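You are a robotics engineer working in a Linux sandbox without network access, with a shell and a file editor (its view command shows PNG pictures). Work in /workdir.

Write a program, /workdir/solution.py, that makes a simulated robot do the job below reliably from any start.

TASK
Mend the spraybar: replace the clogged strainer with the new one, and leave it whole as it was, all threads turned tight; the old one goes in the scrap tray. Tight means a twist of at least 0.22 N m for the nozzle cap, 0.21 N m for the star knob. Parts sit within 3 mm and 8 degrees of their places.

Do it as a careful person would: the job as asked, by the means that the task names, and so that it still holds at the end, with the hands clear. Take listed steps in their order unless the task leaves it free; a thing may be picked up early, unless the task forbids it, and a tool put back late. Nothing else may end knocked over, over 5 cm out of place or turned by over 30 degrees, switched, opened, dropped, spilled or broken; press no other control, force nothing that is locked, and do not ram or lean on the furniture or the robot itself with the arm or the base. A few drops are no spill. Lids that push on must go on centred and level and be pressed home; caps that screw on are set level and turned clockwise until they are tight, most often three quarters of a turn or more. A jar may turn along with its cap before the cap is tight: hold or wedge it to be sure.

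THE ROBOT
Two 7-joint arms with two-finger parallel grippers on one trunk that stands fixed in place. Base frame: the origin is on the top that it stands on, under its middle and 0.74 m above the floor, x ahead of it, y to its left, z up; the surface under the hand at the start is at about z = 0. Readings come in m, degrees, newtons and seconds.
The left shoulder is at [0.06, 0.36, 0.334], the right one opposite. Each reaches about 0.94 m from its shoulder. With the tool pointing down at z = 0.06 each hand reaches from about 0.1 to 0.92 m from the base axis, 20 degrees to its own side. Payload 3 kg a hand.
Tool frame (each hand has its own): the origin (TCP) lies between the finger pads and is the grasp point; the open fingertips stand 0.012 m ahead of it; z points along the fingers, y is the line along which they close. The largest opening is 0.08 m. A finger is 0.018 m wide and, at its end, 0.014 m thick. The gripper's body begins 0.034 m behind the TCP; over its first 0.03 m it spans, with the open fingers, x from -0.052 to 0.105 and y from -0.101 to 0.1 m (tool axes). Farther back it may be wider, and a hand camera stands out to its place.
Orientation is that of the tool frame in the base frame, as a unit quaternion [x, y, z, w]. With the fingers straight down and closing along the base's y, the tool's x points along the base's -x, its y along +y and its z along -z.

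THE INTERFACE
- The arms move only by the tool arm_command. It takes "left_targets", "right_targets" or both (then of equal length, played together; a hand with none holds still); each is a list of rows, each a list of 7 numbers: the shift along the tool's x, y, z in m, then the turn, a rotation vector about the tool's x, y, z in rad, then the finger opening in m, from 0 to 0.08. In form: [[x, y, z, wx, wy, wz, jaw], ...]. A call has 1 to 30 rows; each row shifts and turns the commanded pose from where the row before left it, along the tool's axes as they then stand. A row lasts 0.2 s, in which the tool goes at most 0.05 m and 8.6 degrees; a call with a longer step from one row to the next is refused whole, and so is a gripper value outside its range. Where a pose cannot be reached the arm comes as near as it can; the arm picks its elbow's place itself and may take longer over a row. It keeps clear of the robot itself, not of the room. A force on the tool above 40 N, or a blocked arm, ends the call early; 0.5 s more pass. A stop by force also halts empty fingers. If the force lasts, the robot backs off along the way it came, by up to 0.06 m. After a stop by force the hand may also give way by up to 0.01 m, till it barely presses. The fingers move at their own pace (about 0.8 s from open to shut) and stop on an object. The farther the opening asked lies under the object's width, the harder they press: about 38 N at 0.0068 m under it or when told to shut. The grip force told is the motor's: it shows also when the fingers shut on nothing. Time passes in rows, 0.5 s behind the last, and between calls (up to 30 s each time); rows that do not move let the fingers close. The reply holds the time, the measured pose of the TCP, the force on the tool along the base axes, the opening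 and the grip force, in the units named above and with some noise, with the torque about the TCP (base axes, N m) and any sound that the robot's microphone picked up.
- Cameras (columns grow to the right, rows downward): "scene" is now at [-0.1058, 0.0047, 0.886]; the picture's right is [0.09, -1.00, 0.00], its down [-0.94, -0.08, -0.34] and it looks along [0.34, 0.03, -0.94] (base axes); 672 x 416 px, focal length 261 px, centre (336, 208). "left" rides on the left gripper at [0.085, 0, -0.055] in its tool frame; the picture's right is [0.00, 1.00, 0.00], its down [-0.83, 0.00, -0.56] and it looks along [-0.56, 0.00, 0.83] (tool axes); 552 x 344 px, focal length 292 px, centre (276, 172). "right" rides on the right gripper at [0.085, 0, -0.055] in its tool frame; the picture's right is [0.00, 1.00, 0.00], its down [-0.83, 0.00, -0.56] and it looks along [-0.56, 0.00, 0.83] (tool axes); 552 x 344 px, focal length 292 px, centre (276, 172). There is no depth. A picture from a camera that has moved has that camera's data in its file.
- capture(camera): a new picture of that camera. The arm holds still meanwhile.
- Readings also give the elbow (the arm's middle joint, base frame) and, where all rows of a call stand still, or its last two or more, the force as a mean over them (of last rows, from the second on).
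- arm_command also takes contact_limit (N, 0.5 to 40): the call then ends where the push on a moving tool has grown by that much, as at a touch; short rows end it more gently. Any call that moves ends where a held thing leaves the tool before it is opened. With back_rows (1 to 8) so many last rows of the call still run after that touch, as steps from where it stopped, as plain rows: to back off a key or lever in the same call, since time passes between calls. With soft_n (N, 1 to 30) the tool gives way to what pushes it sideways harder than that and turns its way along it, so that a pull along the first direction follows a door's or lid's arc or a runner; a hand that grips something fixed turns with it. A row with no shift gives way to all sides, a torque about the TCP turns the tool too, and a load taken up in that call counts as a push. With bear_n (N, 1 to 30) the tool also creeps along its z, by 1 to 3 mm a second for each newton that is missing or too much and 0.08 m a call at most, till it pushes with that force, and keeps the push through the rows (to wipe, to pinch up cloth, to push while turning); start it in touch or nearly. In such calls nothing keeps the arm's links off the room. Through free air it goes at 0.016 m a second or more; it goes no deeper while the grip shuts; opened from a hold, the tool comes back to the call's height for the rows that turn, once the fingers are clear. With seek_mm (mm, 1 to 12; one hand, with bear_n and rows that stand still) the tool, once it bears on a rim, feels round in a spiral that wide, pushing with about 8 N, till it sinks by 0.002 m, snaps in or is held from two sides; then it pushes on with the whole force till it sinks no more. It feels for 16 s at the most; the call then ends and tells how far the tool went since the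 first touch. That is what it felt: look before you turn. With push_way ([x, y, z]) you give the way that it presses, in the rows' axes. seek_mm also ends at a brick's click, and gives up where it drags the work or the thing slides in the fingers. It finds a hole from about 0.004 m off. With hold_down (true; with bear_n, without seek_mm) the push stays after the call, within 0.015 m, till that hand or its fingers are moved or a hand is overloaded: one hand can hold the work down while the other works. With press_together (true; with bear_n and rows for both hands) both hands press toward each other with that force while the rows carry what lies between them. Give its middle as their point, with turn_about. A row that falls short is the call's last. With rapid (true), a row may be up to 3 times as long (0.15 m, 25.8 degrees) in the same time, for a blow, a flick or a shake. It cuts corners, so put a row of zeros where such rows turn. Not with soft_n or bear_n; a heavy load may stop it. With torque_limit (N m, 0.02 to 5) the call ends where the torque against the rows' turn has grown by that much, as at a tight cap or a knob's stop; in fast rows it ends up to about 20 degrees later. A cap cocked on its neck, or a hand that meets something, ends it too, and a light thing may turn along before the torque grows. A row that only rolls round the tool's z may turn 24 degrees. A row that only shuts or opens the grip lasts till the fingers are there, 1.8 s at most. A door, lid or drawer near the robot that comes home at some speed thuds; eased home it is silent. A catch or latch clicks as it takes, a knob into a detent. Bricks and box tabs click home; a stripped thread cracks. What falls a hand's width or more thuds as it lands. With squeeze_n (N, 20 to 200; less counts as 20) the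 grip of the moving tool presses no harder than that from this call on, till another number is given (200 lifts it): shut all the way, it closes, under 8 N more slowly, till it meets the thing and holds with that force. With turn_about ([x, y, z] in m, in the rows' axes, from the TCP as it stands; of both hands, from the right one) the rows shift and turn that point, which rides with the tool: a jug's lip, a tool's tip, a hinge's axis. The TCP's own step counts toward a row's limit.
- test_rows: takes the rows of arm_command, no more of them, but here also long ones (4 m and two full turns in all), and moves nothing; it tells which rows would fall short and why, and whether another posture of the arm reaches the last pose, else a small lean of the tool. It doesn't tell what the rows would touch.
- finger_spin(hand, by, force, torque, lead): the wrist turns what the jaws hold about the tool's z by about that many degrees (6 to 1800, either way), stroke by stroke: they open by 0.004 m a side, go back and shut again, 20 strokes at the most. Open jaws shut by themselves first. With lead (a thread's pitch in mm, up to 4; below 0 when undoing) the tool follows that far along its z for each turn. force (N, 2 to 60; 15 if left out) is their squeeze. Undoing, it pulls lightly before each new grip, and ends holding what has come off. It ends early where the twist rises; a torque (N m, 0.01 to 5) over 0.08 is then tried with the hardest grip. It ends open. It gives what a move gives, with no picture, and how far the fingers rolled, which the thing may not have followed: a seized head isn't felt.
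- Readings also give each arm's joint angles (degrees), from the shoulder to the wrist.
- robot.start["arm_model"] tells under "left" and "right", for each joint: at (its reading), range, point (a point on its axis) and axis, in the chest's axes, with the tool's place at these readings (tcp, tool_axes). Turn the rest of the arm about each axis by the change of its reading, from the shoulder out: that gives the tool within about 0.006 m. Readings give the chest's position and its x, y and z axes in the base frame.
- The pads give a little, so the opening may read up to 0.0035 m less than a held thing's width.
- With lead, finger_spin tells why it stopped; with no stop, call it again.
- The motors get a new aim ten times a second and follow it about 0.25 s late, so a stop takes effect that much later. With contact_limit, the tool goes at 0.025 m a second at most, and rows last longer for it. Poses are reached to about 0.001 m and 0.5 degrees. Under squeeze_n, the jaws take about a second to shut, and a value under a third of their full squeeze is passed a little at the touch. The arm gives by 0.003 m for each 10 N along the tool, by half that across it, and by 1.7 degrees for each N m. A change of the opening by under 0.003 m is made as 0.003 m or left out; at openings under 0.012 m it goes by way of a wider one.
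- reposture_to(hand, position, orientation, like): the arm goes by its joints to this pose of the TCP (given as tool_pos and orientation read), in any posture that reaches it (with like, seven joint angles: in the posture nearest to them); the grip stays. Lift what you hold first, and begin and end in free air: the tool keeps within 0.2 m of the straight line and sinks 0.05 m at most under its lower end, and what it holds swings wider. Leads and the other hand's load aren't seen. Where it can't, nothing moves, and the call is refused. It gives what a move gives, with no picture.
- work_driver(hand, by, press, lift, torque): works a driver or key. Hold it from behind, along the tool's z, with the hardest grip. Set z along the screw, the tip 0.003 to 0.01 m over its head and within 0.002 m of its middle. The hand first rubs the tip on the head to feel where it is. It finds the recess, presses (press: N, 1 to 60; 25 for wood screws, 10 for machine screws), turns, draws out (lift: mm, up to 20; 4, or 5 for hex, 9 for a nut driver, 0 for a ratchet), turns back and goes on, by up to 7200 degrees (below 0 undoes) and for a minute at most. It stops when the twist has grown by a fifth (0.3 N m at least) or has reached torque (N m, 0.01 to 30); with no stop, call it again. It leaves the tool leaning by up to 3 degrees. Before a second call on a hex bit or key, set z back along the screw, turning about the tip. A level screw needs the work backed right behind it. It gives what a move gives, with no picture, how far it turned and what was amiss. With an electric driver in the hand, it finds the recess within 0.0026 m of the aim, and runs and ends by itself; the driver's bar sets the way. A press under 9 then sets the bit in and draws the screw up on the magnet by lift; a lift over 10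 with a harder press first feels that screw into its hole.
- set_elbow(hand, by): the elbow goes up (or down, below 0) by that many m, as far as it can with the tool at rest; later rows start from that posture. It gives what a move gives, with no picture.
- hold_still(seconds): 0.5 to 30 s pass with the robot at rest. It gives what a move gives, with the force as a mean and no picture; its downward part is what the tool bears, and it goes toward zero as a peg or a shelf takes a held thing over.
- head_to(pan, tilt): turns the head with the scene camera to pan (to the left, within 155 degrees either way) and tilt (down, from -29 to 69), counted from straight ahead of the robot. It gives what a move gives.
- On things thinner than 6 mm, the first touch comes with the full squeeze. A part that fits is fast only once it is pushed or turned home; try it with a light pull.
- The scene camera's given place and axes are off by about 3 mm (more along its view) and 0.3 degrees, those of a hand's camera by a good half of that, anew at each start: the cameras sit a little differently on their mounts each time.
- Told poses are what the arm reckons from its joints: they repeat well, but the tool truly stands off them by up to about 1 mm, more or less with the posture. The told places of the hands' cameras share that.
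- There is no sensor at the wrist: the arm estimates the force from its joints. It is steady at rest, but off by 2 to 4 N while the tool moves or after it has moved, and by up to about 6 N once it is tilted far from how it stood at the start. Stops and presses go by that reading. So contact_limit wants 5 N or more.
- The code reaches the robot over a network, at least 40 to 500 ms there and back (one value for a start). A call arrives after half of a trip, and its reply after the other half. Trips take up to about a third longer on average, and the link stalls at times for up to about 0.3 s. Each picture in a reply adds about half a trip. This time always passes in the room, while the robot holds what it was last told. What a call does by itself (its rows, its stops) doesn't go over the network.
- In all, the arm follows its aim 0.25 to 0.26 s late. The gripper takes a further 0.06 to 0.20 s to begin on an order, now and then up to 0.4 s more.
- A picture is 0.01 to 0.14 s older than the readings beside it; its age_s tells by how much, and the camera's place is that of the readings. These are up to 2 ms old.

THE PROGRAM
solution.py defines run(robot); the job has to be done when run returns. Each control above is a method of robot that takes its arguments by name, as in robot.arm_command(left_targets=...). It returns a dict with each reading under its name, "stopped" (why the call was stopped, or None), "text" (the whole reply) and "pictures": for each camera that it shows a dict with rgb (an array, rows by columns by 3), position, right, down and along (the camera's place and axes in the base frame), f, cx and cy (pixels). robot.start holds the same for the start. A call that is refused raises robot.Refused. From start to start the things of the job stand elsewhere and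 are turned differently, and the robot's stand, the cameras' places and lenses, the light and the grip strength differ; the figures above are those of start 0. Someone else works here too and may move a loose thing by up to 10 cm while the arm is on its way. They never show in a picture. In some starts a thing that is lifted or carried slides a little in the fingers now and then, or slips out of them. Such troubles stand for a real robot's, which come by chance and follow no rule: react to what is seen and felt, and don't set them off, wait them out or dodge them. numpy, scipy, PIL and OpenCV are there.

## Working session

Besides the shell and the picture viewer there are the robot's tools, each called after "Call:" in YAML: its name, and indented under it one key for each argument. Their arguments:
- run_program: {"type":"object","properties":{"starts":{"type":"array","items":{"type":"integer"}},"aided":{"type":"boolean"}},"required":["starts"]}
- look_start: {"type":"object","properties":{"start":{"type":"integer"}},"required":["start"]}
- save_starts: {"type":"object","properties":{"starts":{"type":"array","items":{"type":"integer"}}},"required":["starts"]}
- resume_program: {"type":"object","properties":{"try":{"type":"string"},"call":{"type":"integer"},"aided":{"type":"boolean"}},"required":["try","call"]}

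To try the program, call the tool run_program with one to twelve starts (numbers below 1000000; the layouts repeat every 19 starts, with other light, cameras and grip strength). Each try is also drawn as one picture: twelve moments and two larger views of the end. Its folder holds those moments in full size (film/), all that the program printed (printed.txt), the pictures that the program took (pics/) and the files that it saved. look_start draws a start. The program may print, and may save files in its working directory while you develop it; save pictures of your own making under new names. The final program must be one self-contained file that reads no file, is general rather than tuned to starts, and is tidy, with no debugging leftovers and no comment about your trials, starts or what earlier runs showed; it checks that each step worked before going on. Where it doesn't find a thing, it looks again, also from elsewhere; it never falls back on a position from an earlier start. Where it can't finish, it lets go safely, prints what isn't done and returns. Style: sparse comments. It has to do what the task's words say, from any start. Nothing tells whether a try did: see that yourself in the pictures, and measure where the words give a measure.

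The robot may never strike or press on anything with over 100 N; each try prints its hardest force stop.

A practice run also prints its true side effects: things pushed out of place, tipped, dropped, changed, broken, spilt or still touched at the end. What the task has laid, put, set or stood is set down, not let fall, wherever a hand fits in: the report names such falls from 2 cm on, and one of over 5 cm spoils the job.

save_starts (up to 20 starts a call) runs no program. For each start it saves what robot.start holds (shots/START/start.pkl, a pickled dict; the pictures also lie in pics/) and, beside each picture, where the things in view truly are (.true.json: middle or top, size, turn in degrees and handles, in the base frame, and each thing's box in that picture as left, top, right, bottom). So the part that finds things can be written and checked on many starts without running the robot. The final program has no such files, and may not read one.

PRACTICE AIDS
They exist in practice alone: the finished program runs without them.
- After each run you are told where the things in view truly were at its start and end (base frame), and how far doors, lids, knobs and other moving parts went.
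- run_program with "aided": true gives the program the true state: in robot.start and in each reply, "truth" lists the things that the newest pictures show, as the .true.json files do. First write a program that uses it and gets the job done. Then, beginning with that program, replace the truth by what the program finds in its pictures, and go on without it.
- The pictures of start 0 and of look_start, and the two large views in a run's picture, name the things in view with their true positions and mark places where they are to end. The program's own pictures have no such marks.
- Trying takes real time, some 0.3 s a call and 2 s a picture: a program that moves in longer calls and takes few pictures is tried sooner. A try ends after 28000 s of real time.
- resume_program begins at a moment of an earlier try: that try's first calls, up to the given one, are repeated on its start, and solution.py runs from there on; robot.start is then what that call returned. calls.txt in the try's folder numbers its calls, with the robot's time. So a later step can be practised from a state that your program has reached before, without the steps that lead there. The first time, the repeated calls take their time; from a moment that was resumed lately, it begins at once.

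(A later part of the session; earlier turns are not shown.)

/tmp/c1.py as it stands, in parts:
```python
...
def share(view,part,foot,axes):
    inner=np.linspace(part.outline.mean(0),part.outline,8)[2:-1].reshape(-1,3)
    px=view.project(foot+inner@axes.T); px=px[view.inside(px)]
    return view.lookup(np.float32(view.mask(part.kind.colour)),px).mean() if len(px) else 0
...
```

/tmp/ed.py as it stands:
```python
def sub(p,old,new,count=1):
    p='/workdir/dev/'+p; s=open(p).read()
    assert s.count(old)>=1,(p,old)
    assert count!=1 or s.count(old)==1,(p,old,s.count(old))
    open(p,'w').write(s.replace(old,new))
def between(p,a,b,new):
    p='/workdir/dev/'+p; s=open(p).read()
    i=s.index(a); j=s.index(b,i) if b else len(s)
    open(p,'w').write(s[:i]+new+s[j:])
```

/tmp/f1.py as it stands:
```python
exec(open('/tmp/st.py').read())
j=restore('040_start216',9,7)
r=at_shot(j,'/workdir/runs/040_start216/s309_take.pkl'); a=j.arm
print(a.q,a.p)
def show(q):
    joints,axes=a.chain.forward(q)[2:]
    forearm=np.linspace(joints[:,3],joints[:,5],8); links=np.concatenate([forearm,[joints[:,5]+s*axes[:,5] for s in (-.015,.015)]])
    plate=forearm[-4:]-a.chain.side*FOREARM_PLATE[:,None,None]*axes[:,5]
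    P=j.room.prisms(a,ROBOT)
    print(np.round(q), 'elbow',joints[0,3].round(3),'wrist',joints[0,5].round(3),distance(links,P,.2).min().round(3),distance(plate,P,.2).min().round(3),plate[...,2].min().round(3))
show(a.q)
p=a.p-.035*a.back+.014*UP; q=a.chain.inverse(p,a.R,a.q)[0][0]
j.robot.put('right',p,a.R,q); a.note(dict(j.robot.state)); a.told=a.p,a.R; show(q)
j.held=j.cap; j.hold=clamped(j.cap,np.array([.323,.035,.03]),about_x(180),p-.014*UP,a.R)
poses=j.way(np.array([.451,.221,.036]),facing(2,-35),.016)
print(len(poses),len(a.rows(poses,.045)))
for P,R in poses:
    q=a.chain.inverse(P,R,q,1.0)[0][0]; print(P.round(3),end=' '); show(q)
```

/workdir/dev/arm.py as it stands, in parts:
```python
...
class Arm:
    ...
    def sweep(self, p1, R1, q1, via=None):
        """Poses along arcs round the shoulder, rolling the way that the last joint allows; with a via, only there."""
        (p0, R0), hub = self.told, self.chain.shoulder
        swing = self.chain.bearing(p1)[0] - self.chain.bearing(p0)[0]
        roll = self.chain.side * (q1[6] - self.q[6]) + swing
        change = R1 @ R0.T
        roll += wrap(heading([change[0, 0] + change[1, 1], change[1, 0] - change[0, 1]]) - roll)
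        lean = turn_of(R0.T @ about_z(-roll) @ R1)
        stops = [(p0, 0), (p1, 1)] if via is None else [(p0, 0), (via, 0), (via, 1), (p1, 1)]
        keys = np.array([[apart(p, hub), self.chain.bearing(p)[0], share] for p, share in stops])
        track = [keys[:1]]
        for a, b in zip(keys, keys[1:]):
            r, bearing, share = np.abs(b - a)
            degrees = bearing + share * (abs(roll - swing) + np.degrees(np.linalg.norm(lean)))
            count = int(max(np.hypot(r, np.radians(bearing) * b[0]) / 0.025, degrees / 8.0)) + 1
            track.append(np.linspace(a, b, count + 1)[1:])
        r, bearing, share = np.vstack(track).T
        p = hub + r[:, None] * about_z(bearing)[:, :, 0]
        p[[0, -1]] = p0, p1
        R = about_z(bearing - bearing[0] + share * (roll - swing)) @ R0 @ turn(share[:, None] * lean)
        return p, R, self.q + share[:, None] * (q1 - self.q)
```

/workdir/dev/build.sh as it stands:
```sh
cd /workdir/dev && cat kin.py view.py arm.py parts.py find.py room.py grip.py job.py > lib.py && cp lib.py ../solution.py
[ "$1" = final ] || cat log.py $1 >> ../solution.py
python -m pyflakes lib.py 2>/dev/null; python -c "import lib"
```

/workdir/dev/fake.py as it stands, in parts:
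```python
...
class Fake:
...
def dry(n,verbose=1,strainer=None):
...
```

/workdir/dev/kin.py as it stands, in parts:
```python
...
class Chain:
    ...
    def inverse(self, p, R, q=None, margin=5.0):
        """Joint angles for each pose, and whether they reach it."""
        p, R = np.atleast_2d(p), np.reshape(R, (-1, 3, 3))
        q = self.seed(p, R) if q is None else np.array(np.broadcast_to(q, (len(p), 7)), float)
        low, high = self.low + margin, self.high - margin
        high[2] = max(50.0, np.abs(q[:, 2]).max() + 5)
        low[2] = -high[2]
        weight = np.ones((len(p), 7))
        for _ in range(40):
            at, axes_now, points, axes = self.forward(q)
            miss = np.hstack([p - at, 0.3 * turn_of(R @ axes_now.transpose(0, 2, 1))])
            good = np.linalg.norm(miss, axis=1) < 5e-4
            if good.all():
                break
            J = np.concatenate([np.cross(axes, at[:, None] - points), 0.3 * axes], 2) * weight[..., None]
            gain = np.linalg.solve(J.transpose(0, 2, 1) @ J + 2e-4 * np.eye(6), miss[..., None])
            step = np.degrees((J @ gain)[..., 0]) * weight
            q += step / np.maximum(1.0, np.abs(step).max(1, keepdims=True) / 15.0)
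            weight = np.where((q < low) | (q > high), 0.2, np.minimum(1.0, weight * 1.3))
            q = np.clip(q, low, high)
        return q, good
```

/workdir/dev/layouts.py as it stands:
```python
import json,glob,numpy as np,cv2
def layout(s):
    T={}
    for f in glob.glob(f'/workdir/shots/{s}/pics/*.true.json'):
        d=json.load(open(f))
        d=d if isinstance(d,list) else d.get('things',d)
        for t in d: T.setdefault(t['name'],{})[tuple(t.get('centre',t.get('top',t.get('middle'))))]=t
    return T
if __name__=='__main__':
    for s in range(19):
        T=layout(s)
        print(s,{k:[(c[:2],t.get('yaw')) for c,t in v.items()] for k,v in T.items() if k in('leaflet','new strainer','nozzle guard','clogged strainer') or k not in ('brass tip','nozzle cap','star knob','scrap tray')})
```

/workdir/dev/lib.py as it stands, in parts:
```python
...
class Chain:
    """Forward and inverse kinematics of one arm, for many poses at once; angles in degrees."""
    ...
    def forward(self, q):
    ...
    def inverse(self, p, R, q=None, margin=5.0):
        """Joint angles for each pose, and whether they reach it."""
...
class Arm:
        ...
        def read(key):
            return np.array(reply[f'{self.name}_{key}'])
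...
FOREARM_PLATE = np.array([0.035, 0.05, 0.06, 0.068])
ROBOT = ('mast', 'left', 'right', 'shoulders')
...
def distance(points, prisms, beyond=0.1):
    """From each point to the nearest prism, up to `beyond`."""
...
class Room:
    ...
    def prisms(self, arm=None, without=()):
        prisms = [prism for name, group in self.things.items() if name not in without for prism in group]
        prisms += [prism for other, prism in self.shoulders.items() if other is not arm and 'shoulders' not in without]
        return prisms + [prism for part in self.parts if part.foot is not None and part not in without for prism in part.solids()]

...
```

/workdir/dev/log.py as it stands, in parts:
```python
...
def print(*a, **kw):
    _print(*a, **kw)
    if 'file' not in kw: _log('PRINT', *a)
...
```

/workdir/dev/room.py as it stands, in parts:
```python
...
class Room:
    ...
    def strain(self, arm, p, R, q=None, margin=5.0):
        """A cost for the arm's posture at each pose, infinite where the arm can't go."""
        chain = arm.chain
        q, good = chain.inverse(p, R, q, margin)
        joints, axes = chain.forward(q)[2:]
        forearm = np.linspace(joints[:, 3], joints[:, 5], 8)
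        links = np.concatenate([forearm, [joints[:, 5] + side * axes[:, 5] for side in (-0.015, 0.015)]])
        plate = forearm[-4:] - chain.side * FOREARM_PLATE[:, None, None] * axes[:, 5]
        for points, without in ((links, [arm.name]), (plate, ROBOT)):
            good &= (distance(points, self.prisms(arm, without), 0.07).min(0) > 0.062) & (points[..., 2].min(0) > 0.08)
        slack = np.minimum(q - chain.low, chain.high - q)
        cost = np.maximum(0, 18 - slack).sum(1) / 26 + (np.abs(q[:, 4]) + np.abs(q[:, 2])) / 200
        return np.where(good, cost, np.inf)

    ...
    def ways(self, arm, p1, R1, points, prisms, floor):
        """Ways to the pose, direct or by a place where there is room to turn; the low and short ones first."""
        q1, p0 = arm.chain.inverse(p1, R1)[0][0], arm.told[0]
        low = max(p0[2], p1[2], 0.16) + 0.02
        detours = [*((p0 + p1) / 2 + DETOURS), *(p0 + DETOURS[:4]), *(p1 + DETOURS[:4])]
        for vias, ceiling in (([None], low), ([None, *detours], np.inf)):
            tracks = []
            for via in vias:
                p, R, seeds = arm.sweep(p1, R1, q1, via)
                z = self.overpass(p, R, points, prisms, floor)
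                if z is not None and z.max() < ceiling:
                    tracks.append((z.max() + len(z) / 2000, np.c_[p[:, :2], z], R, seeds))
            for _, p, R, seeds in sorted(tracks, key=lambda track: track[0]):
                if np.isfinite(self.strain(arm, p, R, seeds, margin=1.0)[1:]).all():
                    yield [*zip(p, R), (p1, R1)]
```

```bash
cd /workdir && export OMP_NUM_THREADS=1 && cat dev/fake.py | head -90; head -20 /tmp/dry0.txt | cut -c1-250
```

```text
"""Kinematic dry run of the planner on the true layouts."""
import sys,pickle,time; sys.path.insert(0,'/workdir/dev')
from lib import *
import lib
from layouts import layout
np.set_printoptions(precision=3,suppress=True,linewidth=200)
EXTRA={9:(.317,.233),13:(.35,.382),18:(.153,.489)}
LY=0
class Fake:
    class Refused(Exception): pass
    def __init__(s,n):
        s.start=pickle.load(open(f'/workdir/shots/{n}/start.pkl','rb')); s.state=dict(s.start); s.state['text']=''; s.state['stopped']=None
        s.ch={k:Chain(s.start,k) for k in('left','right')}; s.trace=[]; s.rows=0
    def put(s,h,p,R,q):
        s.state[h+'_tool_pos']=p; s.state[h+'_orientation']=Rotation.from_matrix(R).as_quat(); s.state[h+'_joint angles']=q
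    def arm_command(s,**kw):
        h='left' if 'left_targets' in kw else 'right'; rows=kw[h+'_targets']
        p=np.array(s.state[h+'_tool_pos']); R=Rotation.from_quat(s.state[h+'_orientation']).as_matrix(); P=[];RR=[]
        for r in rows:
            assert np.linalg.norm(r[:3])<=.05 and np.linalg.norm(r[3:6])<=np.radians(8.6)
            p=p+R@r[:3]; R=R@turn(r[3:6]); P.append(p); RR.append(R); s.trace.append((h,p,s.job.held and s.job.held.name)); s.rows+=1
        q,ok=s.ch[h].inverse(np.array(P),np.array(RR),margin=1)
        if not ok.all(): print('     (fake: IK fails at',np.array(P)[~ok][0],')')
        s.put(h,p,R,q[-1]); jaw=rows[-1][6]
        s.state[h+'_opening']=jaw if jaw>0 else s.width; s.state['text']=''
        return dict(s.state)
    def test_rows(s,**kw): return dict(text='ok')
    def reposture_to(s,hand,position,orientation,like):
        s.put(hand,np.array(position),Rotation.from_quat(orientation).as_matrix(),np.array(like)); return dict(s.state)
    def finger_spin(s,hand,by,**kw):
        r=dict(s.state); r['fingers rolled']=1080; r['text']='come off torque asked'; s.width=.032
        if by>0: s.state[hand+'_tool_pos']=r[hand+'_tool_pos']=np.array(r[hand+'_tool_pos'])-[0,0,.007]
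        if by<0:
            r[hand+'_opening']=.032; r[hand+'_finger_force']=28; s.state[hand+'_tool_pos']=r[hand+'_tool_pos']=np.array(r[hand+'_tool_pos'])+[0,0,.009]
        return r
def pose(arm): return '%s %s y%.0f t%.0f r%.0f q%s'%(arm.name[0],arm.p.round(3),heading([arm.R[1,1],-arm.R[0,1]]),np.degrees(np.arcsin(arm.R[2,0])),np.degrees(np.arcsin(arm.R[2,1])),arm.q.round().astype(int))
class Dry(Job):
    verbose=True
    def survey(s):
        T=s.T; b=np.array(list(T['nozzle guard'])[0])*[1,1,0]; s.set_bar(b,about_z(90)); [k.assign(b+[0,x,0],s.bar_axes) for k,x in zip(s.knobs,STUDS)]
        s.arm=s.arms[1]; s.arm.posture(READY_JOINTS); s.arms[0].posture(PARKED_JOINTS)
        L=list(T['leaflet'].values())[0]; A=about_z(L['yaw']+180); s.room.add_leaflet(np.array(L['centre'])*[1,1,0]+.0965*A[:,1],A)
        s.tray.foot=b+[0,-.335,0]; s.block.foot=b+[-.01,.29,0]
        for t in T.get('strainer block',{}).values(): s.block.foot=np.array(t['centre'])*[1,1,0]; s.block.axes=about_z(t['yaw']+90)
        c=s.strainer or (list(T['new strainer'])[0] if 'new strainer' in T else EXTRA.get(s.n,(b[0]-.07,b[1]+.2)))
        s.new.foot=np.array([c[0],c[1],0])
        if s.n==11 and not s.strainer: s.new.axes=about_z(LY)@about_y(82); s.new.foot=np.array(c)-.017*s.new.axes[:,2]
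        s.bare=np.ones(BENCH.shape[:2],bool)
    def spot(s,*a,**k): return True
    def look_at_hold(s,*a): return False
    def spot_on_seat(s,part,view): part.foot=part.seat; return True
    def calibrate(s,knob): s.arm.mount=np.zeros(6)
    def find_clogged(s): s.view_of(s.bar+[0,0,.05],.3); return .045
    def hover(s,part,*a):
        s.robot.width=part.kind.width; return super().hover(part,*a)
    def grasped(s,part,*a):
        if s.verbose and (s.verbose>1 or part in(s.new,)): print('   take',part.name,pose(s.arm))
        super().grasped(part,*a)
    def let_go(s):
        if s.verbose and (s.verbose>1 or s.held in(s.new,)): print('   put ',s.held.name,pose(s.arm))
        part=s.held; super().let_go()
        if not part.kind.length:
            sl=np.degrees(np.arcsin(min(1,part.axes[2,2]))); sl=min(part.kind.slopes,key=lambda x:abs(x-sl))
            if sl!=90 or part.axes[2,2]<.9999: part.axes=about_z(heading(part.axes[:,2]))@about_y(90-sl)
    def lower(s,*a): return max(0,super().lower(*a))
Arm.look=lambda s:True
lib.find_level=lambda v,p,f,m=0:(f,0)
def dry(n,verbose=1,strainer=None):
    r=Fake(n); j=Dry(r); r.job=j; j.robot=r; j.T=layout(24 if n==5 else n); j.n=n; j.verbose=verbose; j.strainer=strainer; t=time.time()
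    print('layout',n)
    try:
        for name,f in j.steps(): f()
    except Trouble as e: print('   TROUBLE',e)
    z={}
    for h,p,w in r.trace:
        if w: z[w]=max(z.get(w,0),p[2])
    print('   rows',r.rows,'cpu %.0f'%(time.time()-t),'top',{k[:5]:round(float(v),2) for k,v in z.items()})
    return r,j
if __name__=='__main__':
    for n in sys.argv[2:]: dry(int(n),int(sys.argv[1]))
layout 0
   take new strainer r [0.206 0.363 0.037] y180 t-27 r0 q[  67   64   10   64   19   63 -118]
   put  new strainer r [0.214 0.045 0.08 ] y180 t-27 r0 q[  53   17   10  140   32   42 -145]
   rows 1097 cpu 9 top {'right': 0.14, 'left ': 0.17, 'guard': 0.21, 'cap': 0.14, 'tip': 0.12, 'clogg': 0.16, 'new s': 0.16}
layout 1
   take new strainer r [0.238 0.431 0.037] y150 t-15 r0 q[ 72  77   6  39   9  61 -81]
   put  new strainer r [0.312 0.145 0.08 ] y180 t-15 r0 q[  55   29    6  118   15   42 -132]
   rows 965 cpu 9 top {'right': 0.14, 'left ': 0.14, 'guard': 0.14, 'cap': 0.14, 'tip': 0.12, 'clogg': 0.17, 'new s': 0.16}
layout 2
   take new strainer r [0.267 0.466 0.037] y75 t-21 r0 q[76 75  0 47  0 37  1]
   put  new strainer r [0.313 0.145 0.08 ] y-180 t-21 r-0 q[  52   31    7  115   19   48 -136]
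   rows 972 cpu 9 top {'right': 0.14, 'left ': 0.14, 'guard': 0.3, 'cap': 0.14, 'tip': 0.12, 'clogg': 0.15, 'new s': 0.16}
layout 3
   take new strainer r [0.109 0.194 0.037] y150 t-8 r0 q[ 78  31   7 126  11  20 -77]
   put  new strainer r [0.211 0.095 0.08 ] y180 t-8 r0 q[  65   18    5  139   13   27 -121]
   rows 1000 cpu 7 top {'right': 0.14, 'left ': 0.14, 'guard': 0.25, 'cap': 0.14, 'tip': 0.12, 'clogg': 0.16, 'new s': 0.13}
layout 4
   take new strainer r [0.21  0.078 0.038] y15 t-0 r0 q[ 71  22   0 143   0  15  56]
   put  new strainer r [0.31  0.145 0.081] y-0 t-0 r0 q[ 64  26   0 124   0  30  64]
   rows 878 cpu 9 top {'right': 0.14, 'left ': 0.14, 'guard': 0.14, 'cap': 0.14, 'tip': 0.12, 'clogg': 0.15, 'new s': 0.13}
```

```bash
cd /workdir && export OMP_NUM_THREADS=1 && python - <<'E'
exec(open('/tmp/ed.py').read())
sub('fake.py',"""        q,ok=s.ch[h].inverse(np.array(P),np.array(RR),margin=1)
        if not ok.all(): print('     (fake: IK fails at',np.array(P)[~ok][0],')')
""","""        q=[np.array(s.state[h+'_joint angles'])]
        for a,b in zip(P,RR):
            x,ok=s.ch[h].inverse(a,b,q[-1],margin=1)
            if not ok[0]: s.fails+=1; x,ok=s.ch[h].inverse(a,b,margin=1)
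            q.append(x[0])
        c=s.ch[h]; joints,axes=c.forward(np.array(q))[2:]; forearm=np.linspace(joints[:,3],joints[:,5],8)
        links=np.concatenate([forearm,[joints[:,5]+k*axes[:,5] for k in (-.015,.015)]]); plate=forearm[-4:]-c.side*FOREARM_PLATE[:,None,None]*axes[:,5]
        pr=s.job.room.prisms(None,ROBOT); s.gaps.append([distance(x,pr,.2).min() for x in (links,plate)])
""")
sub('fake.py',"s.trace=[]; s.rows=0","s.trace=[]; s.rows=s.fails=0; s.gaps=[]")
sub('fake.py',"'cpu %.0f'%(time.time()-t),","'cpu %.0f'%(time.time()-t),'ikfails',r.fails,'gaps',np.min(r.gaps,0),")
E
sh dev/build.sh; cd dev; (python fake.py 1 0 1 2 3 4 5 6 7 8 9 > /tmp/dA.txt 2>&1 &  python fake.py 1 10 11 12 13 14 15 16 17 18 > /tmp/dB.txt 2>&1; wait); cat /tmp/dA.txt /tmp/dB.txt > /tmp/dry0.txt; grep -v "take\|put " /tmp/dry0.txt | paste - - | cut -c1-220
```

```text
layout 0	   rows 1103 cpu 7 ikfails 0 gaps [0.07  0.106] top {'right': 0.14, 'left ': 0.17, 'guard': 0.21, 'cap': 0.14, 'tip': 0.12, 'clogg': 0.16, 'new s': 0.16}
layout 1	   rows 965 cpu 7 ikfails 0 gaps [0.126 0.166] top {'right': 0.14, 'left ': 0.14, 'guard': 0.14, 'cap': 0.14, 'tip': 0.12, 'clogg': 0.17, 'new s': 0.16}
layout 2	   rows 972 cpu 6 ikfails 0 gaps [0.114 0.111] top {'right': 0.14, 'left ': 0.14, 'guard': 0.3, 'cap': 0.14, 'tip': 0.12, 'clogg': 0.15, 'new s': 0.16}
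layout 3	   rows 1000 cpu 6 ikfails 0 gaps [0.13 0.11] top {'right': 0.14, 'left ': 0.14, 'guard': 0.25, 'cap': 0.14, 'tip': 0.12, 'clogg': 0.16, 'new s': 0.13}
layout 4	   rows 878 cpu 6 ikfails 0 gaps [0.128 0.107] top {'right': 0.14, 'left ': 0.14, 'guard': 0.14, 'cap': 0.14, 'tip': 0.12, 'clogg': 0.15, 'new s': 0.13}
layout 5	   rows 1055 cpu 12 ikfails 0 gaps [0.091 0.097] top {'right': 0.14, 'left ': 0.14, 'guard': 0.27, 'cap': 0.14, 'tip': 0.12, 'clogg': 0.16, 'new s': 0.14}
layout 6	   rows 1060 cpu 13 ikfails 1 gaps [0.146 0.148] top {'right': 0.14, 'left ': 0.14, 'guard': 0.14, 'cap': 0.14, 'tip': 0.12, 'clogg': 0.15, 'new s': 0.14}
layout 7	   rows 982 cpu 6 ikfails 0 gaps [0.128 0.112] top {'right': 0.14, 'left ': 0.14, 'guard': 0.14, 'cap': 0.14, 'tip': 0.12, 'clogg': 0.16, 'new s': 0.13}
layout 8	   rows 854 cpu 6 ikfails 0 gaps [0.131 0.121] top {'right': 0.14, 'left ': 0.14, 'guard': 0.14, 'cap': 0.14, 'tip': 0.12, 'clogg': 0.14, 'new s': 0.14}
layout 9	   rows 1049 cpu 6 ikfails 0 gaps [0.123 0.104] top {'right': 0.14, 'left ': 0.14, 'guard': 0.14, 'cap': 0.14, 'tip': 0.12, 'clogg': 0.16, 'new s': 0.13}
layout 10	   rows 999 cpu 11 ikfails 0 gaps [0.128 0.106] top {'right': 0.14, 'left ': 0.14, 'guard': 0.14, 'cap': 0.14, 'tip': 0.12, 'clogg': 0.16, 'new s': 0.13}
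layout 11	   rows 1180 cpu 14 ikfails 0 gaps [0.135 0.108] top {'right': 0.14, 'left ': 0.14, 'guard': 0.3, 'cap': 0.14, 'tip': 0.12, 'clogg': 0.16, 'new s': 0.16}
layout 12	   rows 992 cpu 6 ikfails 0 gaps [0.087 0.106] top {'right': 0.14, 'left ': 0.14, 'guard': 0.19, 'cap': 0.14, 'tip': 0.12, 'clogg': 0.16, 'new s': 0.13}
layout 13	   rows 898 cpu 6 ikfails 0 gaps [0.135 0.125] top {'right': 0.14, 'left ': 0.14, 'guard': 0.14, 'cap': 0.14, 'tip': 0.12, 'clogg': 0.14, 'new s': 0.16}
layout 14	   rows 1108 cpu 12 ikfails 0 gaps [0.126 0.107] top {'right': 0.14, 'left ': 0.14, 'guard': 0.18, 'cap': 0.14, 'tip': 0.12, 'clogg': 0.16, 'new s': 0.14}
layout 15	   rows 902 cpu 6 ikfails 0 gaps [0.122 0.104] top {'right': 0.14, 'left ': 0.14, 'guard': 0.14, 'cap': 0.14, 'tip': 0.12, 'clogg': 0.14, 'new s': 0.13}
layout 16	   rows 952 cpu 6 ikfails 0 gaps [0.059 0.104] top {'right': 0.14, 'left ': 0.14, 'guard': 0.17, 'cap': 0.14, 'tip': 0.12, 'clogg': 0.16, 'new s': 0.16}
layout 17	   rows 957 cpu 6 ikfails 0 gaps [0.102 0.121] top {'right': 0.14, 'left ': 0.14, 'guard': 0.25, 'cap': 0.14, 'tip': 0.12, 'clogg': 0.16, 'new s': 0.13}
layout 18	   rows 1064 cpu 7 ikfails 0 gaps [0.108 0.103] top {'right': 0.14, 'left ': 0.14, 'guard': 0.14, 'cap': 0.14, 'tip': 0.12, 'clogg': 0.14, 'new s': 0.16}
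```

```bash
cd /workdir && export OMP_NUM_THREADS=1 && python - <<'E'
exec(open('/tmp/ed.py').read())
sub('kin.py',"""            q = np.clip(q, low, high)
        return q, good
""","""            q = np.clip(q, low, high)
        return q, good

    def trace(self, p, R, q):
        \"\"\"Joint angles along a track of poses, each posture following from the one before.\"\"\"
        track = [q]
        for pose in zip(p, R):
            track.append(self.inverse(*pose, track[-1], margin=1.0)[0][0])
        return np.array(track[1:])
""")
sub('arm.py',"        return p, R, self.q + share[:, None] * (q1 - self.q)","        return p, R")
sub('room.py',"p, R, seeds = arm.sweep(p1, R1, q1, via)","p, R = arm.sweep(p1, R1, q1, via)")
sub('room.py',"np.c_[p[:, :2], z], R, seeds))","np.c_[p[:, :2], z], R))")
sub('room.py',"""            for _, p, R, seeds in sorted(tracks, key=lambda track: track[0]):
                if np.isfinite(self.strain(arm, p, R, seeds, margin=1.0)[1:]).all():""","""            for _, p, R in sorted(tracks, key=lambda track: track[0]):
                if np.isfinite(self.strain(arm, p, R, arm.chain.trace(p, R, arm.q), margin=1.0)[1:]).all():""")
sub('room.py',"""        for points, without in ((links, [arm.name]), (plate, ROBOT)):
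            good &= (distance(points, self.prisms(arm, without), 0.07).min(0) > 0.062) & (points[..., 2].min(0) > 0.08)""","""        for points, without, least in ((links, [arm.name], 0.062), (plate, ROBOT, 0.08)):
            good &= (distance(points, self.prisms(arm, without)).min(0) > least) & (points[..., 2].min(0) > 0.08)""")
E
sh dev/build.sh; cd dev; (python fake.py 1 0 1 2 3 4 5 6 7 8 9 > /tmp/dA.txt 2>&1 &  python fake.py 1 10 11 12 13 14 15 16 17 18 > /tmp/dB.txt 2>&1; wait); cat /tmp/dA.txt /tmp/dB.txt > /tmp/dry1.txt; diff <(sed 's/cpu [0-9]*//' /tmp/dry0.txt) <(sed 's/cpu [0-9]*//' /tmp/dry1.txt) | cut -c1-220; grep -o "cpu [0-9]*" /tmp/dry1.txt | tr '\n' ' '; python /tmp/f1.py | head -8
```

```text
4c4
<    rows 1103  ikfails 0 gaps [0.07  0.106] top {'right': 0.14, 'left ': 0.17, 'guard': 0.21, 'cap': 0.14, 'tip': 0.12, 'clogg': 0.16, 'new s': 0.16}
---
>    rows 1201  ikfails 0 gaps [0.07  0.106] top {'right': 0.14, 'left ': 0.17, 'guard': 0.21, 'cap': 0.14, 'tip': 0.12, 'clogg': 0.16, 'new s': 0.16}
23,26c23,26
<    put  new strainer r [0.312 0.358 0.03 ] y6 t-15 r12 q[ 93  60 -25  84  23  25  58]
<    take new strainer r [0.32  0.36  0.032] y18 t-0 r0 q[ 81  65 -18  62  20  55  44]
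<    put  new strainer r [0.21  0.095 0.08 ] y-0 t-0 r0 q[101  19 -26 140  21  24  57]
<    rows 1055  ikfails 0 gaps [0.091 0.097] top {'right': 0.14, 'left ': 0.14, 'guard': 0.27, 'cap': 0.14, 'tip': 0.12, 'clogg': 0.16, 'new s': 0.14}
---
>    put  new strainer r [0.312 0.358 0.03 ] y6 t-15 r12 q[ 92  60 -24  84  21  25  59]
>    take new strainer r [0.32  0.36  0.032] y18 t0 r-0 q[ 81  65 -17  62  19  55  44]
>    put  new strainer r [0.21  0.095 0.08 ] y-0 t0 r-0 q[ 99  19 -24 140  20  23  58]
>    rows 1111  ikfails 0 gaps [0.091 0.096] top {'right': 0.14, 'left ': 0.14, 'guard': 0.27, 'cap': 0.14, 'tip': 0.13, 'clogg': 0.16, 'new s': 0.14}
28,32c28,30
<    take new strainer r [0.244 0.282 0.037] y15 t-8 r-0 q[108  52 -36 100  35  36  41]
<    put  new strainer r [0.239 0.28  0.031] y15 t-8 r-0 q[108  53 -35 100  35  36  41]
<    take new strainer r [0.24  0.28  0.031] y15 t-0 r-0 q[103  52 -32  96  38  43  37]
<    put  new strainer r [0.31  0.145 0.08 ] y-0 t-0 r-0 q[106  35 -41 122  39  37  38]
<    rows 1060  ikfails 1 gaps [0.146 0.148] top {'right': 0.14, 'left ': 0.14, 'guard': 0.14, 'cap': 0.14, 'tip': 0.12, 'clogg': 0.15, 'new s': 0.14}
---
>    take new strainer r [0.244 0.282 0.037] y15 t-8 r0 q[ 89  45 -15 101   6  31  59]
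>    put  new strainer r [0.309 0.145 0.08 ] y-0 t-8 r-0 q[ 88  28 -22 127   6  25  63]
>    rows 1038  ikfails 0 gaps [0.147 0.147] top {'right': 0.14, 'left ': 0.14, 'guard': 0.14, 'cap': 0.14, 'tip': 0.12, 'clogg': 0.15, 'new s': 0.14}
44c42
<    rows 1049  ikfails 0 gaps [0.123 0.104] top {'right': 0.14, 'left ': 0.14, 'guard': 0.14, 'cap': 0.14, 'tip': 0.12, 'clogg': 0.16, 'new s': 0.13}
---
>    rows 1073  ikfails 0 gaps [0.123 0.104] top {'right': 0.14, 'left ': 0.14, 'guard': 0.14, 'cap': 0.14, 'tip': 0.12, 'clogg': 0.16, 'new s': 0.13}
56c54
<    rows 1180  ikfails 0 gaps [0.135 0.108] top {'right': 0.14, 'left ': 0.14, 'guard': 0.3, 'cap': 0.14, 'tip': 0.12, 'clogg': 0.16, 'new s': 0.16}
---
>    rows 1203  ikfails 11 gaps [0.135 0.108] top {'right': 0.14, 'left ': 0.14, 'guard': 0.3, 'cap': 0.14, 'tip': 0.12, 'clogg': 0.16, 'new s': 0.16}
60c58
<    rows 992  ikfails 0 gaps [0.087 0.106] top {'right': 0.14, 'left ': 0.14, 'guard': 0.19, 'cap': 0.14, 'tip': 0.12, 'clogg': 0.16, 'new s': 0.13}
---
>    rows 1016  ikfails 0 gaps [0.087 0.106] top {'right': 0.14, 'left ': 0.14, 'guard': 0.19, 'cap': 0.14, 'tip': 0.12, 'clogg': 0.16, 'new s': 0.13}
cpu 15 cpu 7 cpu 6 cpu 6 cpu 6 cpu 13 cpu 8 cpu 6 cpu 6 cpu 7 cpu 11 cpu 16 cpu 7 cpu 6 cpu 14 cpu 6 cpu 7 cpu 6 cpu 7 [ 53.1  39.1  -2.3 105.7  15.   79.2  10. ] [0.326 0.038 0.054]
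[ 53.  39.  -2. 106.  15.  79.  10.] elbow [ 0.221 -0.151  0.527] wrist [0.406 0.07  0.261] 0.149 0.194 0.27
[ 53.  42.  -2. 105.  15.  77.  10.] elbow [ 0.226 -0.145  0.515] wrist [0.406 0.07  0.24 ] 0.14 0.176 0.248
28 33
[0.326 0.038 0.081] [ 53.  36.  -2. 106.  15.  82.  11.] elbow [ 0.214 -0.16   0.542] wrist [0.407 0.069 0.289] 0.16 0.2 0.297
[0.327 0.057 0.081] [ 54.  38.  -2. 102.  14.  84.  11.] elbow [ 0.216 -0.152  0.531] wrist [0.409 0.09  0.288] 0.162 0.2 0.298
[0.328 0.077 0.081] [54. 41. -1. 98. 14. 85. 12.] elbow [ 0.218 -0.143  0.52 ] wrist [0.41  0.11  0.288] 0.165 0.2 0.298
[0.328 0.097 0.093] [55. 42. -1. 93. 14. 89. 13.] elbow [ 0.217 -0.137  0.513] wrist [0.41  0.131 0.3  ] 0.173 0.2 0.311
```

```bash
cd /workdir/dev && export OMP_NUM_THREADS=1 && cat > /tmp/f2.py <<'E'
import sys; sys.path.insert(0,'/workdir/dev')
from fake import *
tr=Chain.trace
def trace(c,p,R,q):
    out=tr(c,p,R,q); ok=c.inverse(p,R,out,1.0)[1]
    if not ok[1:].all():
        q1=c.inverse(p[-1],R[-1])[0][0]; s=q+np.linspace(0,1,len(p))[:,None]*(q1-q); ok2=c.inverse(p,R,s,1.0)[1]
        if ok2[1:].all():
            k=np.flatnonzero(~ok)[0]; f=sys._getframe(4)
            print('   cont fails',sys._getframe(4).f_code.co_name,sys._getframe(5).f_code.co_name,p[0],'->',p[-1],'at',k,'/',len(p),(~ok).sum(),p[k],out[k].round(),'goal',q1.round())
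    return out
Chain.trace=trace
print(Fake(0).ch['right'].low,Fake(0).ch['right'].high)
for n in sys.argv[1:]: dry(int(n),0)
E
python /tmp/f2.py 0 5 9 11 12 6 2>&1 | cut -c1-230 | awk '{k=substr($0,1,75)} k!=p{print} {p=k}'
```

```text
[-164.  -99. -164.    6. -164.  -33. -209.] [164.  99. 164. 174. 164. 179. 119.]
layout 0
   rows 1201 cpu 16 ikfails 0 gaps [0.07  0.106] top {'right': 0.14, 'left ': 0.17, 'guard': 0.21, 'cap': 0.14, 'tip': 0.12, 'clogg': 0.16, 'new s': 0.16}
layout 5
   rows 1111 cpu 14 ikfails 0 gaps [0.091 0.096] top {'right': 0.14, 'left ': 0.14, 'guard': 0.27, 'cap': 0.14, 'tip': 0.13, 'clogg': 0.16, 'new s': 0.14}
layout 9
   rows 1073 cpu 7 ikfails 0 gaps [0.123 0.104] top {'right': 0.14, 'left ': 0.14, 'guard': 0.14, 'cap': 0.14, 'tip': 0.12, 'clogg': 0.16, 'new s': 0.13}
layout 11
   rows 1203 cpu 16 ikfails 11 gaps [0.135 0.108] top {'right': 0.14, 'left ': 0.14, 'guard': 0.3, 'cap': 0.14, 'tip': 0.12, 'clogg': 0.16, 'new s': 0.16}
layout 12
   rows 1016 cpu 8 ikfails 0 gaps [0.087 0.106] top {'right': 0.14, 'left ': 0.14, 'guard': 0.19, 'cap': 0.14, 'tip': 0.12, 'clogg': 0.16, 'new s': 0.13}
layout 6
   rows 1038 cpu 9 ikfails 0 gaps [0.147 0.147] top {'right': 0.14, 'left ': 0.14, 'guard': 0.14, 'cap': 0.14, 'tip': 0.12, 'clogg': 0.15, 'new s': 0.14}
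```

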